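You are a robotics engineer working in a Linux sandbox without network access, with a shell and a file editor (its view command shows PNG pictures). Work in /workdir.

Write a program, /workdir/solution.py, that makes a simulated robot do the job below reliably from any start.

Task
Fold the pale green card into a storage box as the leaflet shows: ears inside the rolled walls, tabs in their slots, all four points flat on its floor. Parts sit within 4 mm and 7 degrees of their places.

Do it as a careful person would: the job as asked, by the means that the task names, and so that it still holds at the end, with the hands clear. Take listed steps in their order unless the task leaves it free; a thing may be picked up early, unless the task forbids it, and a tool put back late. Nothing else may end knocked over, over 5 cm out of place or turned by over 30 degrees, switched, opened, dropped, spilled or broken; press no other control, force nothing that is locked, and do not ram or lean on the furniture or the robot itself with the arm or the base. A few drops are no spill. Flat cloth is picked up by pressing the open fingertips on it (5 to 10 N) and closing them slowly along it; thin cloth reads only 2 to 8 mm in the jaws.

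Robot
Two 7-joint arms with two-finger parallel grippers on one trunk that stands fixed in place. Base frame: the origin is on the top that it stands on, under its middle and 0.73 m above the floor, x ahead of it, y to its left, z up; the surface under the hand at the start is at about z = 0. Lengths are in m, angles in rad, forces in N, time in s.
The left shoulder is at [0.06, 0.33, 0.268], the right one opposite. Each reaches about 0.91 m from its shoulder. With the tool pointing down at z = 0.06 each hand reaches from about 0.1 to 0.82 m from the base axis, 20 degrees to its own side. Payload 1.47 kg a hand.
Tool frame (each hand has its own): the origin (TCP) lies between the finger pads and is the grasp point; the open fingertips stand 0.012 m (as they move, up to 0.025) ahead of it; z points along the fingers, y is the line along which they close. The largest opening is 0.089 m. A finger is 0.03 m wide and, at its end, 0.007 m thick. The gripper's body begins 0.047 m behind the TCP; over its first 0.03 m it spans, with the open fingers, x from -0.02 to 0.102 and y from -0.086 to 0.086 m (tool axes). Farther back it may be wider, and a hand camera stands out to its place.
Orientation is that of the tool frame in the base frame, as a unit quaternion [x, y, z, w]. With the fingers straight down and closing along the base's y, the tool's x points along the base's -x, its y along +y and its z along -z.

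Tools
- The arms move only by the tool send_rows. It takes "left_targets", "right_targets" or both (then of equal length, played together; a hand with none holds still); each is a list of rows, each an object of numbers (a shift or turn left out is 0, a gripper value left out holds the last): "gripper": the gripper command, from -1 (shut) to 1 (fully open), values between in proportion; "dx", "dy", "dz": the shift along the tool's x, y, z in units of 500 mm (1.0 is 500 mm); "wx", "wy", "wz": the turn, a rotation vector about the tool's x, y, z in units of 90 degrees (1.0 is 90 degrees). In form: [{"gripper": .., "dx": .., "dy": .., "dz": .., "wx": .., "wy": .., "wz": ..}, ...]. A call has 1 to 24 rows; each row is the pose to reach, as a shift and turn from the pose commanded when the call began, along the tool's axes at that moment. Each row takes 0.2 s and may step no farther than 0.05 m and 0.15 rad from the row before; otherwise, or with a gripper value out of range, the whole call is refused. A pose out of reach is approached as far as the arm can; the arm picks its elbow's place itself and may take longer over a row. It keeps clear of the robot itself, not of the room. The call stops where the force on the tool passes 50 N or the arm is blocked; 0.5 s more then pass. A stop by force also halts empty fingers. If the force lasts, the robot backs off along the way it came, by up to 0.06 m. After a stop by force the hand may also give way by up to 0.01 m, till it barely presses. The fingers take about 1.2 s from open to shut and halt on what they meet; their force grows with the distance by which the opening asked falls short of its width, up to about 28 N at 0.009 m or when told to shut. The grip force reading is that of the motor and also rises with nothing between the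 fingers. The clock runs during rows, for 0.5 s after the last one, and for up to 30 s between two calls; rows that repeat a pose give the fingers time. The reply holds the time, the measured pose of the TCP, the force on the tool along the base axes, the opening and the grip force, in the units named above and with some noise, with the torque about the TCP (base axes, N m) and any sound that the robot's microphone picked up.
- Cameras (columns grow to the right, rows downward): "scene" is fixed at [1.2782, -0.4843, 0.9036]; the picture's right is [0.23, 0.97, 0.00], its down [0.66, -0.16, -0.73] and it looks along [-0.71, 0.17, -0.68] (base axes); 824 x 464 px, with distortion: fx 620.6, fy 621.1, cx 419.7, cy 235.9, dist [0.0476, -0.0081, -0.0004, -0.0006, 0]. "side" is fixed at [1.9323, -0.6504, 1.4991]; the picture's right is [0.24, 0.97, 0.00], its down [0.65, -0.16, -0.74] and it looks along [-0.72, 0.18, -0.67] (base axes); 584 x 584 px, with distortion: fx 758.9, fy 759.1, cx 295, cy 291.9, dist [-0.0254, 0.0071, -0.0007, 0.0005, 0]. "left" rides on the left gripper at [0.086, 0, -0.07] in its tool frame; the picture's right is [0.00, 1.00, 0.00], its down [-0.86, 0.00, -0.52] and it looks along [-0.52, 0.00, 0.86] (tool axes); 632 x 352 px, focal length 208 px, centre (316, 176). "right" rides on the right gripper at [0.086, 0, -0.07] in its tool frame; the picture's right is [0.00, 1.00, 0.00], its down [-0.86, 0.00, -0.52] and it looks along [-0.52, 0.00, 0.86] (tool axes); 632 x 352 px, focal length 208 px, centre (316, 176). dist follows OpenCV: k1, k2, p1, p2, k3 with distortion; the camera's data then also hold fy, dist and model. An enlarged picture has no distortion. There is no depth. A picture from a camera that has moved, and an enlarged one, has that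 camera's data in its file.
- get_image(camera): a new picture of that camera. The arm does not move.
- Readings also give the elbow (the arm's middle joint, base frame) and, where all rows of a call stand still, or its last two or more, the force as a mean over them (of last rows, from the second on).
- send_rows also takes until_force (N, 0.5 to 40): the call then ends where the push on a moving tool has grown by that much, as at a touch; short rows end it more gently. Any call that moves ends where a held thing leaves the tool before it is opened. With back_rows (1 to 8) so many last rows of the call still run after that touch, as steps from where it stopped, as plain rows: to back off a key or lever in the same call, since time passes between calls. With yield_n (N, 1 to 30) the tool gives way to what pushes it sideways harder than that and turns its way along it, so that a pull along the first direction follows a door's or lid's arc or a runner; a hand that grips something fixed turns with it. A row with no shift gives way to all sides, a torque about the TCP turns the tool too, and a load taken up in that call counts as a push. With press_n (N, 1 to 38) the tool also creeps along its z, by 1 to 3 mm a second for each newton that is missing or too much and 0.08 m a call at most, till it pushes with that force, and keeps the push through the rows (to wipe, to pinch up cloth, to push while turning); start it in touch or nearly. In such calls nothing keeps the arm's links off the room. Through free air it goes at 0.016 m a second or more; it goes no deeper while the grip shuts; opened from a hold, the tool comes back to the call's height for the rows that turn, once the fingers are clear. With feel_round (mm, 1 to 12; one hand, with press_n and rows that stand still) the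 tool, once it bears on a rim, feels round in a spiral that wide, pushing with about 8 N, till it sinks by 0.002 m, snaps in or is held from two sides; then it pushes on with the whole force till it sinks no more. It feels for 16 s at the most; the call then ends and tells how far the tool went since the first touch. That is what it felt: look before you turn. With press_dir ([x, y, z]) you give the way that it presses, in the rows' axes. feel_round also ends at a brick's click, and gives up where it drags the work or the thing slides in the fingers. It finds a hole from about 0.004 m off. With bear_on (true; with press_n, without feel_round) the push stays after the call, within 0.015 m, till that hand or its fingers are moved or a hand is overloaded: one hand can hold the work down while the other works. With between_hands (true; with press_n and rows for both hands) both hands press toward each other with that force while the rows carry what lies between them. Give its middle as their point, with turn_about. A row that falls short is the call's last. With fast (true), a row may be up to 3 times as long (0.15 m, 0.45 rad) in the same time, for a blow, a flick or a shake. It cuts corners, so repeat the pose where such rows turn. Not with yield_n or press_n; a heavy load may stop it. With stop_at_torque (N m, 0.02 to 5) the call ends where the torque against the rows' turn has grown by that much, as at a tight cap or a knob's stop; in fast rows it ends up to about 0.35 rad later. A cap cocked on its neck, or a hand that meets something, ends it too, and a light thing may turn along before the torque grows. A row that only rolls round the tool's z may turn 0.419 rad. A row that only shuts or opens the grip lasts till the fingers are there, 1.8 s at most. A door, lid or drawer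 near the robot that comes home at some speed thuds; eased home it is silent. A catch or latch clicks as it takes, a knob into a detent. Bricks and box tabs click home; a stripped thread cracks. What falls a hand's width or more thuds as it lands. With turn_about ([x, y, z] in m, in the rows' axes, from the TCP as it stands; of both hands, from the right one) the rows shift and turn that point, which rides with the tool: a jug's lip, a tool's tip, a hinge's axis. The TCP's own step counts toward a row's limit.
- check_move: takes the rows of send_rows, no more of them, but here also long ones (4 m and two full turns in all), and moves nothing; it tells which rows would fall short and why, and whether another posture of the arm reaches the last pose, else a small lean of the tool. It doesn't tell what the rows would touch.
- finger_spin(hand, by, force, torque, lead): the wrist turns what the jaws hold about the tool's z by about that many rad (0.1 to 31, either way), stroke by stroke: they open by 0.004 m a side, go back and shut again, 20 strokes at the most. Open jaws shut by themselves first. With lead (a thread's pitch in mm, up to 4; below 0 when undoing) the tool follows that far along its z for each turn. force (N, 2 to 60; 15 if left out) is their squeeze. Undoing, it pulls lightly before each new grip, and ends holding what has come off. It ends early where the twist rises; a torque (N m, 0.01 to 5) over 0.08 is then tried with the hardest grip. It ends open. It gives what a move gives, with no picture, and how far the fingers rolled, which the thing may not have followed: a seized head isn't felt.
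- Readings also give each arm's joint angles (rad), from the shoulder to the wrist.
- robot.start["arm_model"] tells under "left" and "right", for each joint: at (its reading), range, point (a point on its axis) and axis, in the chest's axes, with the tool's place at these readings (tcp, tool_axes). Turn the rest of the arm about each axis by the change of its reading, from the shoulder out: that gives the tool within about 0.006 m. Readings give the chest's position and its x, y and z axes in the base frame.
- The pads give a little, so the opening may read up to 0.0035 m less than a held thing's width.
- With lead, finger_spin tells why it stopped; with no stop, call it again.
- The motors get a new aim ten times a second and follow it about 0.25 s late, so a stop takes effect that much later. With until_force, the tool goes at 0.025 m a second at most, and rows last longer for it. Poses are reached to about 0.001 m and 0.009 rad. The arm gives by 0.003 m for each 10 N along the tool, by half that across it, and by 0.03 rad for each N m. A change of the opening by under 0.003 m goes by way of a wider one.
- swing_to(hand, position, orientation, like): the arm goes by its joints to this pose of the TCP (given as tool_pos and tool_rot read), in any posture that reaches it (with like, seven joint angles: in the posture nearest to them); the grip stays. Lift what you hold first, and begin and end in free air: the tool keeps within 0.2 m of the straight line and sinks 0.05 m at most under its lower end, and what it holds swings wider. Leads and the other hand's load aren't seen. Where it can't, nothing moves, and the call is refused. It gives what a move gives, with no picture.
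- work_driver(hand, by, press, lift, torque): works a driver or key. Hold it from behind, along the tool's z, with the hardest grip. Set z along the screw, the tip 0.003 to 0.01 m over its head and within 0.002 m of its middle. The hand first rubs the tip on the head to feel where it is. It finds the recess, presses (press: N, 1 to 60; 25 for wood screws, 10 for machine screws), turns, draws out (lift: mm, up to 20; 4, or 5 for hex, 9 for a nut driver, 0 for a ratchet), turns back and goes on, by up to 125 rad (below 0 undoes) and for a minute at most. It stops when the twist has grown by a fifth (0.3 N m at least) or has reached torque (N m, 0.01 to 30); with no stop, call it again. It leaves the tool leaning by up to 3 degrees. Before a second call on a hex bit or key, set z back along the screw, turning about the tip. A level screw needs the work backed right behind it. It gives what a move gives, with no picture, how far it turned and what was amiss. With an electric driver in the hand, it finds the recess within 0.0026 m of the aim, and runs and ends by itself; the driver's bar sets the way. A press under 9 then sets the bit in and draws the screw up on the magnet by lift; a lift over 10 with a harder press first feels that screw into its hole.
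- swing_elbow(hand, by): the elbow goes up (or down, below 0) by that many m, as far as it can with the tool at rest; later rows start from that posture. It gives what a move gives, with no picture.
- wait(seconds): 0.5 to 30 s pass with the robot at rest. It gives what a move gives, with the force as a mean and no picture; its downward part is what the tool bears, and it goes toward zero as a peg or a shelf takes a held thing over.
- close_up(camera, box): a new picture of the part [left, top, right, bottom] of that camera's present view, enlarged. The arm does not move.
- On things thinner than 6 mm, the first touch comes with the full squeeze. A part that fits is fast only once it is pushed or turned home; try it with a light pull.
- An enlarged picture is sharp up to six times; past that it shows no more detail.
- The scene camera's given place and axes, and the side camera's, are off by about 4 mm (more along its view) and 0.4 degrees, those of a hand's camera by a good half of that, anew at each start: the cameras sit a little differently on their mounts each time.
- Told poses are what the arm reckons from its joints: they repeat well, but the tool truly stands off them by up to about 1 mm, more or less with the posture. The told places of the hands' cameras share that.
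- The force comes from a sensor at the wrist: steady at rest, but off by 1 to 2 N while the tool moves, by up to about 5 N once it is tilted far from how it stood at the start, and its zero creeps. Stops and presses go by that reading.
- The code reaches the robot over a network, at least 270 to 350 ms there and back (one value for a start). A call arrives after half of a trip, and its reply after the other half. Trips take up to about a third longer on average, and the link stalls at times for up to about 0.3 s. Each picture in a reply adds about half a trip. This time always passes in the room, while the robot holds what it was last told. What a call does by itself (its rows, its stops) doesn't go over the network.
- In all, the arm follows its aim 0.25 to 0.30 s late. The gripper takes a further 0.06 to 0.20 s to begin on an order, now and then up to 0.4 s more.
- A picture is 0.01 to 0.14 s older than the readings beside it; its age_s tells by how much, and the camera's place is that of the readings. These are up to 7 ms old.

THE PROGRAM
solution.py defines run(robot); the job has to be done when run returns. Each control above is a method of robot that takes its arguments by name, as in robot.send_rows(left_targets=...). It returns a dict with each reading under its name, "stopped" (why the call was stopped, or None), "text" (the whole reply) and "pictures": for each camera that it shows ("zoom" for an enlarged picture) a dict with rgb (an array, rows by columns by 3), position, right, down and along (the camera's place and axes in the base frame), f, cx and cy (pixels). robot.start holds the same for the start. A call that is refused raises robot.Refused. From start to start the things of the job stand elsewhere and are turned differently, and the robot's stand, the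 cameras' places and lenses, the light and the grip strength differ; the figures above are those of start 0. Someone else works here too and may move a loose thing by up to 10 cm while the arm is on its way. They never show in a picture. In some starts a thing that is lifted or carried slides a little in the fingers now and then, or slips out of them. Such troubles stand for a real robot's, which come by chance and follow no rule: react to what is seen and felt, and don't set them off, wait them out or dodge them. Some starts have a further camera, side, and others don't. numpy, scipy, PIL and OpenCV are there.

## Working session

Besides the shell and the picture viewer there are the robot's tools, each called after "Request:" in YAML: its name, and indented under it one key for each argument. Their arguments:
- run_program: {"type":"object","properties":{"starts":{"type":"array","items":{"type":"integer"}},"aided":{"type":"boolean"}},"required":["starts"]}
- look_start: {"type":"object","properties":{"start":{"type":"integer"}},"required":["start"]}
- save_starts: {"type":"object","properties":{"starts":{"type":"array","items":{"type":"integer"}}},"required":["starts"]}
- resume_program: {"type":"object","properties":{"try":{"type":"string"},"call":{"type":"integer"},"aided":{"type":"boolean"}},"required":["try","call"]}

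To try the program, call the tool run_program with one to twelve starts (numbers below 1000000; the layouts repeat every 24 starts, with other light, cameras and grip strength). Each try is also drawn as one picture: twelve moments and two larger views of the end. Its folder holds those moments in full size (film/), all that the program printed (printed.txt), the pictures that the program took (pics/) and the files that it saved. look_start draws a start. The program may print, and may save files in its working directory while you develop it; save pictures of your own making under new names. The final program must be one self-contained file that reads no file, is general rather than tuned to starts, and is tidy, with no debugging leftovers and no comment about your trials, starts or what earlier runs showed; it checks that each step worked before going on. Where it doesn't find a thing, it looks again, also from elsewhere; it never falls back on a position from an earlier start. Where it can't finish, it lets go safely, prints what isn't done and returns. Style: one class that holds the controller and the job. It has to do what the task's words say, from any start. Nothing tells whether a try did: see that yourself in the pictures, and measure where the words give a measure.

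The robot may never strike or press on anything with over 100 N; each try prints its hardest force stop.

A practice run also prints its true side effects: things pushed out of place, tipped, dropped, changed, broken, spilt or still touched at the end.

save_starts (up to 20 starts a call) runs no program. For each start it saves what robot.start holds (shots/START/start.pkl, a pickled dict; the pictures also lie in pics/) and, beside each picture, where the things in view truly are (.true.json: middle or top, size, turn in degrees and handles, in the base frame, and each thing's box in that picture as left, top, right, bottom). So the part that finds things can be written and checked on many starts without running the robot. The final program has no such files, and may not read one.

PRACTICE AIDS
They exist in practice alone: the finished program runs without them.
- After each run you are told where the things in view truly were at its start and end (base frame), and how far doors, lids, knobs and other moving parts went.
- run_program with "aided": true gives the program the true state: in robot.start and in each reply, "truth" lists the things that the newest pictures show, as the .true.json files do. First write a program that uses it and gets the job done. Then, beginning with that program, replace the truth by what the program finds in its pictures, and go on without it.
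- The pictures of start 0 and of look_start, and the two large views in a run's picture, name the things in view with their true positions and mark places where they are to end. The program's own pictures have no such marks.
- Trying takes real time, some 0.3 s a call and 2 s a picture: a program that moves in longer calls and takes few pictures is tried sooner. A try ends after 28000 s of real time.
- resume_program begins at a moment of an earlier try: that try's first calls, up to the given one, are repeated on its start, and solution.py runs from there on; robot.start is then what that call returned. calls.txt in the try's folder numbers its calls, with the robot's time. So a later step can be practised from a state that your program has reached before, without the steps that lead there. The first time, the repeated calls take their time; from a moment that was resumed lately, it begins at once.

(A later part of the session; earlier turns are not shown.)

```bash
cd /workdir && ls && wc -l src/*
```

```text
bak
dev
pics
runs
shots
solution.py
src
start0
summ.py
  190 src/a_head.py
  126 src/b_sight.py
  133 src/c_robot.py
  513 src/d_job.py
  962 total
```

```bash
cd /workdir && cat src/d_job.py
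```

```text
    # Looking

    def picture(self, camera):
        return classify(self.call('get_image', camera=camera)['pictures'][camera])

    def view_from(self, spot, camera, height=285.0):
        """The worker's picture from above a spot, with its camera toward this bearing."""
        self.travel(self.worker, tool_pose((*spot[:2], 0), (0, 0, height - CAMERA_HEIGHT), camera))
        return self.picture(self.worker)

    def outward(self, hand, point):
        return bearing(np.subtract(point[:2], self.shoulder[hand][:2]))

    def find_things(self):
        """Find the card and the board, and share out the work between the arms."""
        for hand in HANDS:
            self.rise(hand, OVER_LEAFLET)
        views = [classify(view) for view in self.robot.start['pictures'].values()]
        for turn in (0, -40, 30, -70):
            card = search_card(views, self.folds, np.zeros(3), np.arange(0, 90, 3))
            if max(fit([view], card, self.folds, self.mount)[2] for view in views) > 0.45:
                break
            views = [self.picture('scene')]
            for hand, side in zip(HANDS, (1, -1)):
                spot = self.shoulder[hand] + 420 * heading(side * (20 + turn / 2))
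                self.travel(hand, tool_pose((*spot[:2], 0), (0, 0, OVER_LEAFLET + 40), side * turn), OVER_LEAFLET)
                views.append(self.picture(hand))
        else:
            raise RuntimeError('the card was not found')
        self.card, self.board = card, search_board(views, card)
        self.worker, self.holder = sorted(HANDS, key=lambda hand: np.hypot(*(self.shoulder[hand][:2] - card[:2])))
        self.choose_station()
        self.travel(self.holder, self.standby(), OVER_LEAFLET)
        self.travel(self.worker, tool_pose(card, (0, 0, OVER_CARD), self.outward(self.worker, card) - card[2]), OVER_LEAFLET)
        for hand in HANDS:
            self.note_home(hand)
        self.calibrate()
        self.ready = True

    def choose_station(self):
        """The frame of the flap being folded: pointing from the leaflet and the arms, in reach of both."""
        near = to_frame(self.board, self.shoulder[self.worker])
        finger = np.array([0, -98, 0]) + 225 * heading(225)
        along = near[0] - finger[0] - np.sqrt(max(610 ** 2 - (near[1] - finger[1]) ** 2, 0))
        self.station = np.r_[to_base(self.board, (np.clip(along, 35, 115), -98, 0))[:2], self.board[2] + 225]

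    def calibrate(self):
        """Look at the flat card from three sides to learn how the worker's camera sits."""
        for _ in range(ATTEMPTS):
            outward = self.outward(self.worker, self.card)
            views = [self.view_from(to_base((*self.card[:2], self.board[2]), (*offset, 0)), outward + twist, height)
                     for offset, twist, height in (((-30, -60), 0, 320), ((70, -40), 90, 260), ((0, 20), -90, 260))]
            card = search_card(views, self.folds, self.card, self.station[2] + np.arange(-45, 45, 3))
            turns = (0, -90 if wrap(card[2] - self.station[2]) > -10 else 90)
            fits = [fit(views, card + [0, 0, turn], self.folds, np.zeros(6), True) for turn in turns]
            self.card, self.mount, _ = max(fits, key=lambda result: result[2])
            if min(fit([view], self.card, self.folds, self.mount)[2] for view in views) > 0.8:
                return
        raise RuntimeError('the card was not seen clearly')

    def look(self):
        """Find the card anew, from other sides and higher up if need be, and see which walls stand."""
        for camera, height in ((135, 285), (225, 285), (180, 380), (135, 285)):
            view = self.view_from(self.card, self.board[2] + camera, height)
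            card, _, quality = first = fit([view], self.card, self.folds, self.mount)
            if quality < 0.7:
                found = search_card([view], self.folds, self.card, self.card[2] + np.arange(-42, 43, 3))
                card, _, quality = max(first, fit([view], found, self.folds, self.mount), key=lambda result: result[2])
            if quality < 0.4:
                continue
            moved, before, self.card = np.hypot(*(card - self.card)[:2]), self.folds.copy(), card
            for flap in np.flatnonzero(self.folds[:, 0]):
                choices = [ROLLED if self.clicks[flap] else UNLATCHED, LEANING] if self.is_creased(flap) else HALF_CREASED
                self.folds[flap, :4] = self.likeliest(view, flap, slice(4), choices + [CREASED])
            if (self.folds != before).any():
                self.card, _, quality = fit([view], card, self.folds, self.mount)
            if quality > 0.55 and moved < 40:
                return
        raise RuntimeError('the card was not found again')

    def likeliest(self, view, flap, columns, choices):
        """Of these angles for some of a flap's creases, those that agree best with the picture."""
        def score(angles):
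            folds = self.folds.copy()
            folds[flap, columns] = angles
            return agreement(view, self.card, folds, self.mount)

        return max(choices, key=score)

    # Holding the card down

    def holder_pose(self, point, direction):
        """The shut holder leaning toward its shoulder, its camera off the leaflet and a flap in this direction."""
        frame = (*point[:2], self.outward(self.holder, point) + 180)
        camera = -90 if abs(wrap(frame[2] - self.board[2])) < 90 else 90
        if abs(wrap(frame[2] + camera - direction)) < 52:
            camera = -camera
        return tool_pose(frame, (-5, 0, point[2] - BOARD_TOP + 3.5), camera, lean=HOLDER_LEAN)

    def standby(self):
        """The holder drawn back, its camera ahead so that it passes between the worker and the leaflet."""
        frame = (*self.shoulder[self.holder][:2], self.outward(self.holder, self.station))
        aside = 20 * np.sign(to_frame(frame, to_base(self.board, (0, 200, 0)))[1])
        return tool_pose(frame, (385, aside, OVER_CARD), 0, lean=-10)

    def hold(self, flap):
        """Press the card to the board behind the flap: on a rolled wall if there is one, else on the floor."""
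        frame = flap_frame(self.card, flap)
        side = int(np.sign(to_frame(frame, self.shoulder[self.holder])[1]))
        if self.is_rolled(flap + 2):
            spot, inward = np.array([-WALL_MIDDLE, 22 * side, WALL_TOP]), heading(frame[2])
        elif self.is_rolled(flap + side):
            spot, inward = np.array([-30, WALL_MIDDLE * side, WALL_TOP]), heading(frame[2] - 90 * side)
        else:
            spot, inward = np.array([-37, 20 * side, 2]), 0
        self.holding = True
        self.travel(self.holder, self.holder_pose(to_base(frame, spot + 40 * UP), frame[2]), 120)
        self.move(self.holder, [self.shifted(self.holder, -30 * UP)] * 2, 15)
        if abs(self.touch(self.holder, 18, 2) - 10) > 6:
            raise RuntimeError('the holder did not meet the card where it should')
        way = heading(self.outward(self.holder, self.card) + 180) * np.tan(np.radians(22)) + 0.25 * inward - UP
        way = way / np.linalg.norm(way) @ self.aim[self.holder][1]
        self.move(self.holder, [self.shifted(self.holder, 0)] * 5,
                  press_n=HOLDING_FORCE, press_dir=way.tolist(), bear_on=True)
        before = self.card
        self.look()
        if np.hypot(*(self.card - before)[:2]) > 8:
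            raise RuntimeError('the card moved before it was held')

    def let_go(self):
        if self.holding:
            self.holding = False
            if self.aim[self.holder][0][2] < 100:
                self.move(self.holder, [self.shifted(self.holder, lift * UP) for lift in (5, 10, 20, 45)], 15)
            self.aim[self.holder] = self.pose(self.holder)
            self.travel(self.holder, self.standby(), 110)

    # Moving the card

    def is_creased(self, flap):
        return self.folds[flap, 0] >= CREASED[0]

    def is_rolled(self, flap):
        return tuple(self.folds[flap % 4, :4]) == ROLLED

    def away_from_holder(self, frame, camera):
        """This bearing in a frame or its opposite, whichever keeps the worker's camera off the holder."""
        offset = wrap(frame[2] + camera - self.outward(self.holder, frame))
        return camera if abs(offset) < 90 else camera + 180

    def drag(self, goal):
        """Slide the flat card along one of its axes, by a corner of the fingers hooked into a slot."""
        frames = [flap_frame(self.card, flap) for flap in range(4)]
        useful = [frame for frame in frames if to_frame(frame, (*goal[:2], 0))[0] > 7]
        frame = min(useful, key=lambda frame: heading(frame[2] - self.board[2])[1])
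        distance = to_frame(frame, (*goal[:2], 0))[0]
        camera = 0 if abs(wrap(frame[2] - self.outward(self.worker, frame))) < 90 else 180
        corner = FINGER_HALF_WIDTH * heading(180 - HOOK_LEAN)[[0, 2, 1]]

        def hook(x, z):
            return tool_pose(frame, corner + (x, 0, z), camera, lean=HOOK_LEAN)

        self.travel(self.worker, hook(44, 30))
        self.move(self.worker, [hook(44, 9)] * 2)
        top = 9 - self.touch(self.worker, 14)
        self.move(self.worker, [hook(44, top - 1.2), hook(50, top - 2)] + [hook(56, top - HOOK_DEPTH)] * 2, 2)
        start = self.aim[self.worker][0]
        self.move(self.worker, [hook(WALL_MIDDLE + distance, top - HOOK_DEPTH)] * 2, 3, until_force=12)
        self.card = self.card + (self.pose(self.worker)[0] - start + 3.5 * heading(frame[2])) * [1, 1, 0]
        self.move(self.worker, [self.shifted(self.worker, 18 * UP - 1.5 * heading(frame[2]))], 5)

    def handles(self):
        """Where the card can be gripped: x, y, height and the bearing across it, in the card's frame."""
        walls = [(*WALL_MIDDLE * heading(90 * flap)[:2], 28, 90 * flap) for flap in range(4) if self.is_rolled(flap)]
        return walls or [(77, side * EAR_CREASE, 14, 90) for side in (1, -1)]

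    def turning_spot(self):
        """Where the card can turn without a flat flap meeting the leaflet."""
        return to_base(self.board, to_frame(self.board, to_base(self.station, (0, 0, 0))) * [1, 0, 0] + [-15, -145, 0])[:2]

    def carry(self, goal):
        """Slide and turn the card toward a frame, as far as the wrist turns, by a wall or an ear."""
        turn = wrap(goal[2] - self.card[2])
        spot = self.turning_spot() if abs(turn) > 25 else goal[:2]
        plans = []
        for *point, across in self.handles():
            for camera in (across - 90, across + 90):
                first = wrap(self.card[2] + camera - self.outward(self.worker, to_base(self.card, point)))
                twist = first + wrap(self.outward(self.worker, to_base(self.card, point))
                                     - self.outward(self.worker, to_base((*spot, goal[2]), point)))
                for whole in (turn, turn - np.copysign(360, turn)):
                    beyond = twist + whole - np.clip(twist + whole, -WRIST_RANGE, WRIST_RANGE)
                    cost = 2 * abs(beyond) + abs(whole) + 0.1 * abs(first) + 1000 * (abs(first) > WRIST_RANGE)
                    plans.append((cost, point, camera, whole - beyond, abs(beyond) < 8))
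        _, point, camera, turn, arrives = min(plans)

        def grasp(frame, lift, opening):
            return tool_pose(frame, point + lift * UP, camera, 5)[:2] + (opening,)

        self.travel(self.worker, grasp(self.card, 50, 40))
        if self.move(self.worker, [grasp(self.card, 0, 40)], 5, until_force=5):
            raise RuntimeError('the fingers met the card on their way down')
        self.move(self.worker, [grasp(self.card, 0, 0)] * 3)
        self.check_grip()
        yaws = self.card[2] + np.linspace(0, turn, int(abs(turn) / 4) + 2)
        frames = [self.card] + [np.r_[spot, yaw] for yaw in yaws]
        frames += [np.r_[goal[:2], yaws[-1]]] if arrives else []
        self.card = frames[-1]
        self.move(self.worker, [grasp(frame, 2, 0) for frame in frames] + [grasp(self.card, 0, 0)], 10, True)
        self.move(self.worker, [grasp(self.card, 0, 30)] * 3 + [grasp(self.card, 50, 30)], 15)

    def reach(self, hand, frame, x):
        return np.hypot(*(to_base(frame, (x, 0, 0)) - self.shoulder[hand])[:2])

    def ears_workable(self, flap):
        frame = flap_frame(self.card, flap)
        fingers = to_frame(self.board, to_base(frame, [(70, 115, 0), (70, -115, 0)]))
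        return self.reach(self.holder, frame, -35) < 858 and -262 < fingers[:, 1].min() and fingers[:, 1].max() < 15

    def flap_workable(self, flap):
        frame = flap_frame(self.card, flap)
        finger = to_frame(self.board, to_base(frame, (TIP + 12, 0, 0)))
        farthest = max(self.reach(self.worker, self.station, TIP + 23) + 12, 620)
        return (self.ears_workable(flap) and self.reach(self.worker, frame, TIP + 23) < farthest
                and abs(wrap(frame[2] - self.station[2])) < 12 and finger[1] > BOARD_FRONT + 2)

    def place(self, goal, good_enough):
        """Move the card toward a frame till its place is good enough."""
        for _ in range(ATTEMPTS + 2):
            if good_enough():
                return
            self.let_go()
            if self.folds.any():
                self.carry(goal)
            else:
                self.drag(goal)
            self.look()
        raise RuntimeError('the card could not be moved to its place')

    # Folding

    def catch_edge(self, finger, edge):
        """Bring the fingers' narrow side along the board against an edge of the card.

        finger(distance, z) is their pose. Tells where the edge and the board were felt.
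        Rubbing on the board pushes back about as hard as it bears up, and is discounted.
        An edge that stands up already gives way unfelt.
        """
        self.travel(self.worker, finger(edge + 8, 60))
        if np.hypot(*(self.aim[self.worker][0] - self.shoulder[self.worker])[:2]) > 560:
            self.call('swing_elbow', hand=self.worker, by=0.1)
        self.move(self.worker, [finger(edge + 8, 6)] * 4)
        outward, unloaded = finger(1, 0)[0] - finger(0, 0)[0], self.force(self.worker)
        board = 6 - self.touch(self.worker, 11)
        self.move(self.worker, [finger(edge + 3.5, board + 3)] + [finger(edge + 3.5, board - 0.2)] * 2)
        for distance in edge + np.arange(2, -7, -0.8):
            self.move(self.worker, [finger(distance, board - 0.2)] * 3, 2)
            force = self.force(self.worker) - unloaded
            push = force @ outward - 0.9 * max(force[2], 0)
            if push > 1.9:
                return distance + 0.4 * push, board
        return edge, board

    def fold_ear(self, flap, side, angle):
        """Stand an ear up by bending it over to this angle."""
        frame = flap_frame(self.card, flap)
        camera = self.away_from_holder(frame, 90)
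        board = 0.0

        def finger(y, z):
            return tool_pose(frame, (70, side * (y + FINGER_HALF_WIDTH), board + z), camera)

        def lifting(angle, lag):
            y, z = around(edge - EAR_LENGTH - 1.4 - angle / 40, angle - 1.4, EAR_LENGTH)
            return finger(y, max(z - lag, 0))

        def bending(angle):
            return finger(*around(EAR_CREASE, angle - 2, 28))

        edge, board = self.catch_edge(finger, EAR_CREASE + EAR_LENGTH)
        self.move(self.worker, [lifting(a, 0) for a in (0, 3, 6, 10, 14, 18, 22, 26, 26, 26)], 4)
        self.move(self.worker, [finger(edge + 3, 15), finger(edge + 3, 1)] + [finger(edge + 1, 0.5)] * 2, 6)
        self.move(self.worker, [lifting(a, 4) for a in (6, 6, 12, 18, 25, 32)], 4)
        way = [finger(81, 20.5), finger(76, 23), finger(68, 24.5), finger(54, 25)]
        way += [bending(a) for a in (105, 120, angle - 15, angle - 8)]
        self.move(self.worker, way + [bending(angle)] * 15, 5)
        self.move(self.worker, [bending(angle - 15), bending(90), finger(85, 30), finger(85, 60)], 8)

    def fold_ears(self, flap):
        """Both ears have to stand upright by themselves, for the wall beside them to close."""
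        angles = {-1: 147, 1: 147}
        for _ in range(ATTEMPTS):
            for side, column in ((-1, 4), (1, 5)):
                if self.folds[flap, column] < 77:
                    self.fold_ear(flap, side, angles[side])
                    self.folds[flap, column] = 85
            frame = flap_frame(self.card, flap)
            view = self.view_from(to_base(frame, (20, 0, 0)), frame[2])
            self.card = fit([view], self.card, self.folds, self.mount)[0]
            for side, column in ((-1, 4), (1, 5)):
                self.folds[flap, column] = self.likeliest(view, flap, column, range(0, 102, 2))
                angles[side] = min(angles[side] + 6 * (self.folds[flap, column] > 60), 160)
            if self.folds[flap, 4:].min() >= 77:
                return
        raise RuntimeError('an ear does not stand upright')

    def pinch_point(self, flap):
        """Curl the flap's point up and grip it, upright, close to its crease."""
        frame = flap_frame(self.card, flap)
        board = 0.0

        def finger(x, z):
            return tool_pose(frame, (x + FINGER_HALF_WIDTH, 3.5, board + z), self.away_from_holder(frame, 0))

        def pad(x, z, opening=60):
            return pad_pose(frame, 1, x, z, self.away_from_holder(frame, 90), opening)

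        tip, board = self.catch_edge(finger, TIP)
        curl = ((1.7, 2), (2, 5), (2.7, 10), (4, 16), (6, 22), (8.5, 28), (11.5, 34), (13, 36), (17, 37), (21, 37))
        self.move(self.worker, [finger(tip - inward, z) for inward, z in curl] + [finger(tip - 25, 36)] * 4, 8)
        self.move(self.worker, [finger(tip - 6, 30), finger(tip + 4, 25)], 10)
        self.travel(self.worker, pad(209, 50), 80)
        self.move(self.worker, [pad(207, 12), pad(206, 6), pad(206, 6)])
        scoop = ((199, 6), (196, 12), (191, 18), (184, 23), (174, 22), (166, 17), (160, 13), (158.5, 13))
        if self.move(self.worker, [pad(x, z) for x, z in scoop], 4, until_force=10):
            raise RuntimeError('the point did not rise')
        shutting = [pad(158.5, 13, opening) for opening in (50, 40, 30, 20, 10) for _ in range(2)]
        self.move(self.worker, shutting + [pad(POINT_CREASE, 13, 0)] * 5)
        self.check_grip()

    def regrip_point(self, flap):
        """Grip the point of a flap that stands half creased, and lay the flap down again."""
        frame = flap_frame(self.card, flap)

        def pad(share, outward, upward, opening):
            x, z = point_crease(share * self.folds[flap, :3])
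            return pad_pose(frame, 1, x + outward, z + upward, self.away_from_holder(frame, 90), opening)

        self.travel(self.worker, pad(1, 55, 60, 88))
        self.move(self.worker, [pad(1, 55, 8, 88)], 10)
        shutting = [pad(1, 0.6 * opening, 8, opening) for opening in range(80, 0, -5)]
        self.move(self.worker, shutting + [pad(1, 0, 8, 0)] * 6)
        self.check_grip()
        self.move(self.worker, [pad(share, 0, 16 - 8 * share, 0) for share in np.linspace(1, 0, 16)], gripping=True)

    def check_grip(self):
        if not 0.7 < self.opening(self.worker) < 10:
            raise RuntimeError('the card is not between the fingers')

    def lay_flap_down(self):
        """Press the gripped flap to the board and tell how far up its point the fingertips are.

        Fingers too near the crease leave the tab no room to swing, so they then slide up.
        """
        self.move(self.worker, [self.shifted(self.worker, -4 * UP)] * 4)
        for lift in (14, 20, 26, 26):
            depth = self.bear_down(self.worker, 4.5) - 0.5
            if depth > 3.5:
                return depth
            loosening = [self.shifted(self.worker, 0, 8)] * 4 + [self.shifted(self.worker, lift * UP)] * 2
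            self.move(self.worker, loosening + [self.shifted(self.worker, lift * UP, 0)] * 5, 8)
            self.check_grip()
        raise RuntimeError('the fingers leave the tab no room to swing')

    def crease_flap(self, flap):
        """By the gripped point, break both creases of the rim and raise the wall."""
        frame = flap_frame(self.card, flap)
        camera = self.away_from_holder(frame, 90)
        self.folds[flap, :4] = HALF_CREASED[0]
        depth = self.lay_flap_down()

        def lead(crease, angle, radius, lean=0):
            x, z = around(crease, angle, radius)
            tip = np.array([x, 0, z]) + depth * heading(90 - lean)[[0, 2, 1]]
            return tool_pose(frame, tip, camera, lean=lean)

        angle, radius, push = 50, 51.0, 0.0
        way = [lead(RIM_CREASE, a, 52 + min(a / 15, 2)) for a in range(5, angle + 1, 5)]
        self.move(self.worker, way, gripping=True)
        while push < CREASING_FORCE - 1.5 and radius > 37:
            angle, radius = angle + 1.5, radius - min(0.5 * (CREASING_FORCE - push), 3.5)
            self.move(self.worker, [lead(RIM_CREASE, angle, radius)] * 3, gripping=True)
            along, up, _ = heading(angle)
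            push = self.force(self.worker) @ (along * heading(frame[2]) + up * UP)
        sweep = np.linspace(angle, 100, 12)
        way = [lead(RIM_CREASE, a, np.interp(a, (78, 100), (radius, 46.5))) for a in sweep]
        self.move(self.worker, way + way[-1:] * 5, gripping=True)
        arc = [(52, 68), (60, 69), (70, 71), (80, 72), (90, 72, 3), (100, 72, 8), (110, 72, 14), (120, 72, 20),
               (130, 70, 25)] + [(136, 67, 25)] * 8 + [(125, 72, 20), (110, 76, 12), (95, 79, 4)]
        self.move(self.worker, [lead(WALL_CREASE, *place) for place in arc], 8, True)
        self.check_grip()
        self.move(self.worker, [self.shifted(self.worker, 0, 50)] * 4 + [self.shifted(self.worker, 70 * UP)])
        self.folds[flap, :4] = CREASED

    def roll_flap(self, flap):
        """Draw the inner wall in and down, and slide its tab over the floor into the slot."""
        frame = flap_frame(self.card, flap)
        camera, clicks = self.away_from_holder(frame, 90), self.clicks[flap]

        def pad(x, z, opening=88):
            return pad_pose(frame, -1, x, z, camera, opening)

        self.travel(self.worker, pad(148, 130))
        self.move(self.worker, [pad(148, 85), pad(130, 78), pad(71, 78)], 15)
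        self.move(self.worker, [pad(43, 72), pad(20, 54), pad(14.5, 37)], 6)
        way = ((14.5, 36, 80), (15, 33, 71), (16, 29, 62), (17.5, 25, 53),
               (21, 18, 44), (25, 12, 36), (29, 7, 30), (33, 3, 26))
        self.move(self.worker, [pad(*place) for place in way for _ in range(2)] + [pad(35, 1, 22.5)] * 8)
        eased = 1 + np.clip(0.45 * (self.force(self.worker)[2] - 7), 0, 3)
        slide = ((39, eased, 19), (43, eased, 14.5), (46.5, eased - 0.5, 10.5), (49.3, eased - 1, 7), (49.3, 0, 7))
        self.move(self.worker, [pad(*place) for place in slide for _ in range(3)])
        for x in (49.3, 50.6, 52, 53.4, 48):
            self.move(self.worker, [pad(x, 2.5, 7)] * 4)
            self.bear_down(self.worker, SEATING_FORCE)
            if self.clicks[flap] > clicks:
                break
        if self.needs_seat(flap, clicks):
            self.move(self.worker, [self.shifted(self.worker, 0, 11)] * 4)
            self.bear_down(self.worker, SEATING_FORCE)
        self.move(self.worker, [self.shifted(self.worker, 0)] * 8)
        self.move(self.worker, [pad(47, 7, 11)] * 2 + [pad(42, 9, 25)] * 3 + [pad(35, 10, 45)] * 2 + [pad(35, 100, 45)])
        self.folds[flap, :4] = ROLLED if self.clicks[flap] else CREASED

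    def needs_seat(self, flap, clicks):
        return flap % 2 or self.clicks[flap] == clicks

    def level_rim(self, flap):
        """Press a rolled wall's rim level with the fingertips across it, which sets its tab fully home."""
        frame = flap_frame(self.card, flap)

        def finger(height):
            return tool_pose(frame, (WALL_MIDDLE, 0, WALL_TOP + height), self.away_from_holder(frame, 0), lean=-RIM_SLOPE)

        self.travel(self.worker, finger(25), 110)
        self.move(self.worker, [finger(7)] * 2)
        if abs(self.touch(self.worker, 12) - 7) > 4:
            raise RuntimeError('a rim is not where it should be')
        self.bear_down(self.worker, LEVELLING_FORCE)
        self.move(self.worker, [self.shifted(self.worker, 0)] * 10 + [finger(5), finger(25)], 10)

    # The job

    def fold_flap(self, flap):
        """Bring a flap to the station and fold it from where it has got to."""
        self.flap, goal = flap, self.station - [0, 0, 90 * flap]
        if flap == 0 and self.folds[flap, 4:].min() < 77:
            self.place(goal - 20 * heading(self.board[2] + 90), lambda: self.ears_workable(flap))
            self.hold(flap)
            self.fold_ears(flap)
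        self.place(goal, lambda: self.flap_workable(flap))
        if not self.holding:
            self.hold(flap)
        if flap == 2 and self.folds[flap, 4:].min() < 77:
            self.fold_ears(flap)
        if not self.is_creased(flap):
            if self.folds[flap, :3].sum() < 20:
                self.pinch_point(flap)
            else:
                self.regrip_point(flap)
            self.crease_flap(flap)
            self.look()
        self.roll_flap(flap)
        self.withdraw()
        self.look()
        if not self.is_rolled(flap):
            raise RuntimeError('a wall does not stand with its tab in the slot')

    def withdraw(self):
        """Free the worker while the card is still held down, then the holder."""
        if self.aim[self.worker][0][2] < 100:
            self.move(self.worker, [self.shifted(self.worker, 4 * UP, max(self.opening(self.worker), 45))] * 4)
        self.rise(self.worker, OVER_CARD)
        self.let_go()

    def unfinished(self):
        return [flap for flap in (0, 2, 1, 3) if not self.is_rolled(flap)]

    def work(self):
        if self.ready:
            self.call('swing_elbow', hand=self.worker, by=0.1)
            self.withdraw()
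            self.look()
        else:
            self.find_things()
        while self.unfinished():
            self.fold_flap(self.unfinished()[0])
        for flap in range(4):
            self.level_rim(flap)
        self.look()
        if self.unfinished():
            raise RuntimeError('a wall does not stand with its tab in the slot')

    def attempt(self, step):
        """Do a step and tell whether it worked."""
        try:
            step()
        except (RuntimeError, self.robot.Refused) as trouble:
            print('Trouble:', trouble)
            return False
        return True

    def run(self):
        if any(self.attempt(self.work) for _ in range(MISHAPS)):
            print('The box is folded: all four walls stand and their tabs have clicked home.')
            return
        if self.ready:
            self.attempt(self.withdraw)
        names = ['plain wall' if flap % 2 else 'eared wall' for flap in self.unfinished()]
        print('Not done:', ', '.join(names) or 'the last look at the box')


def run(robot):
    BoxFolder(robot).run()
```

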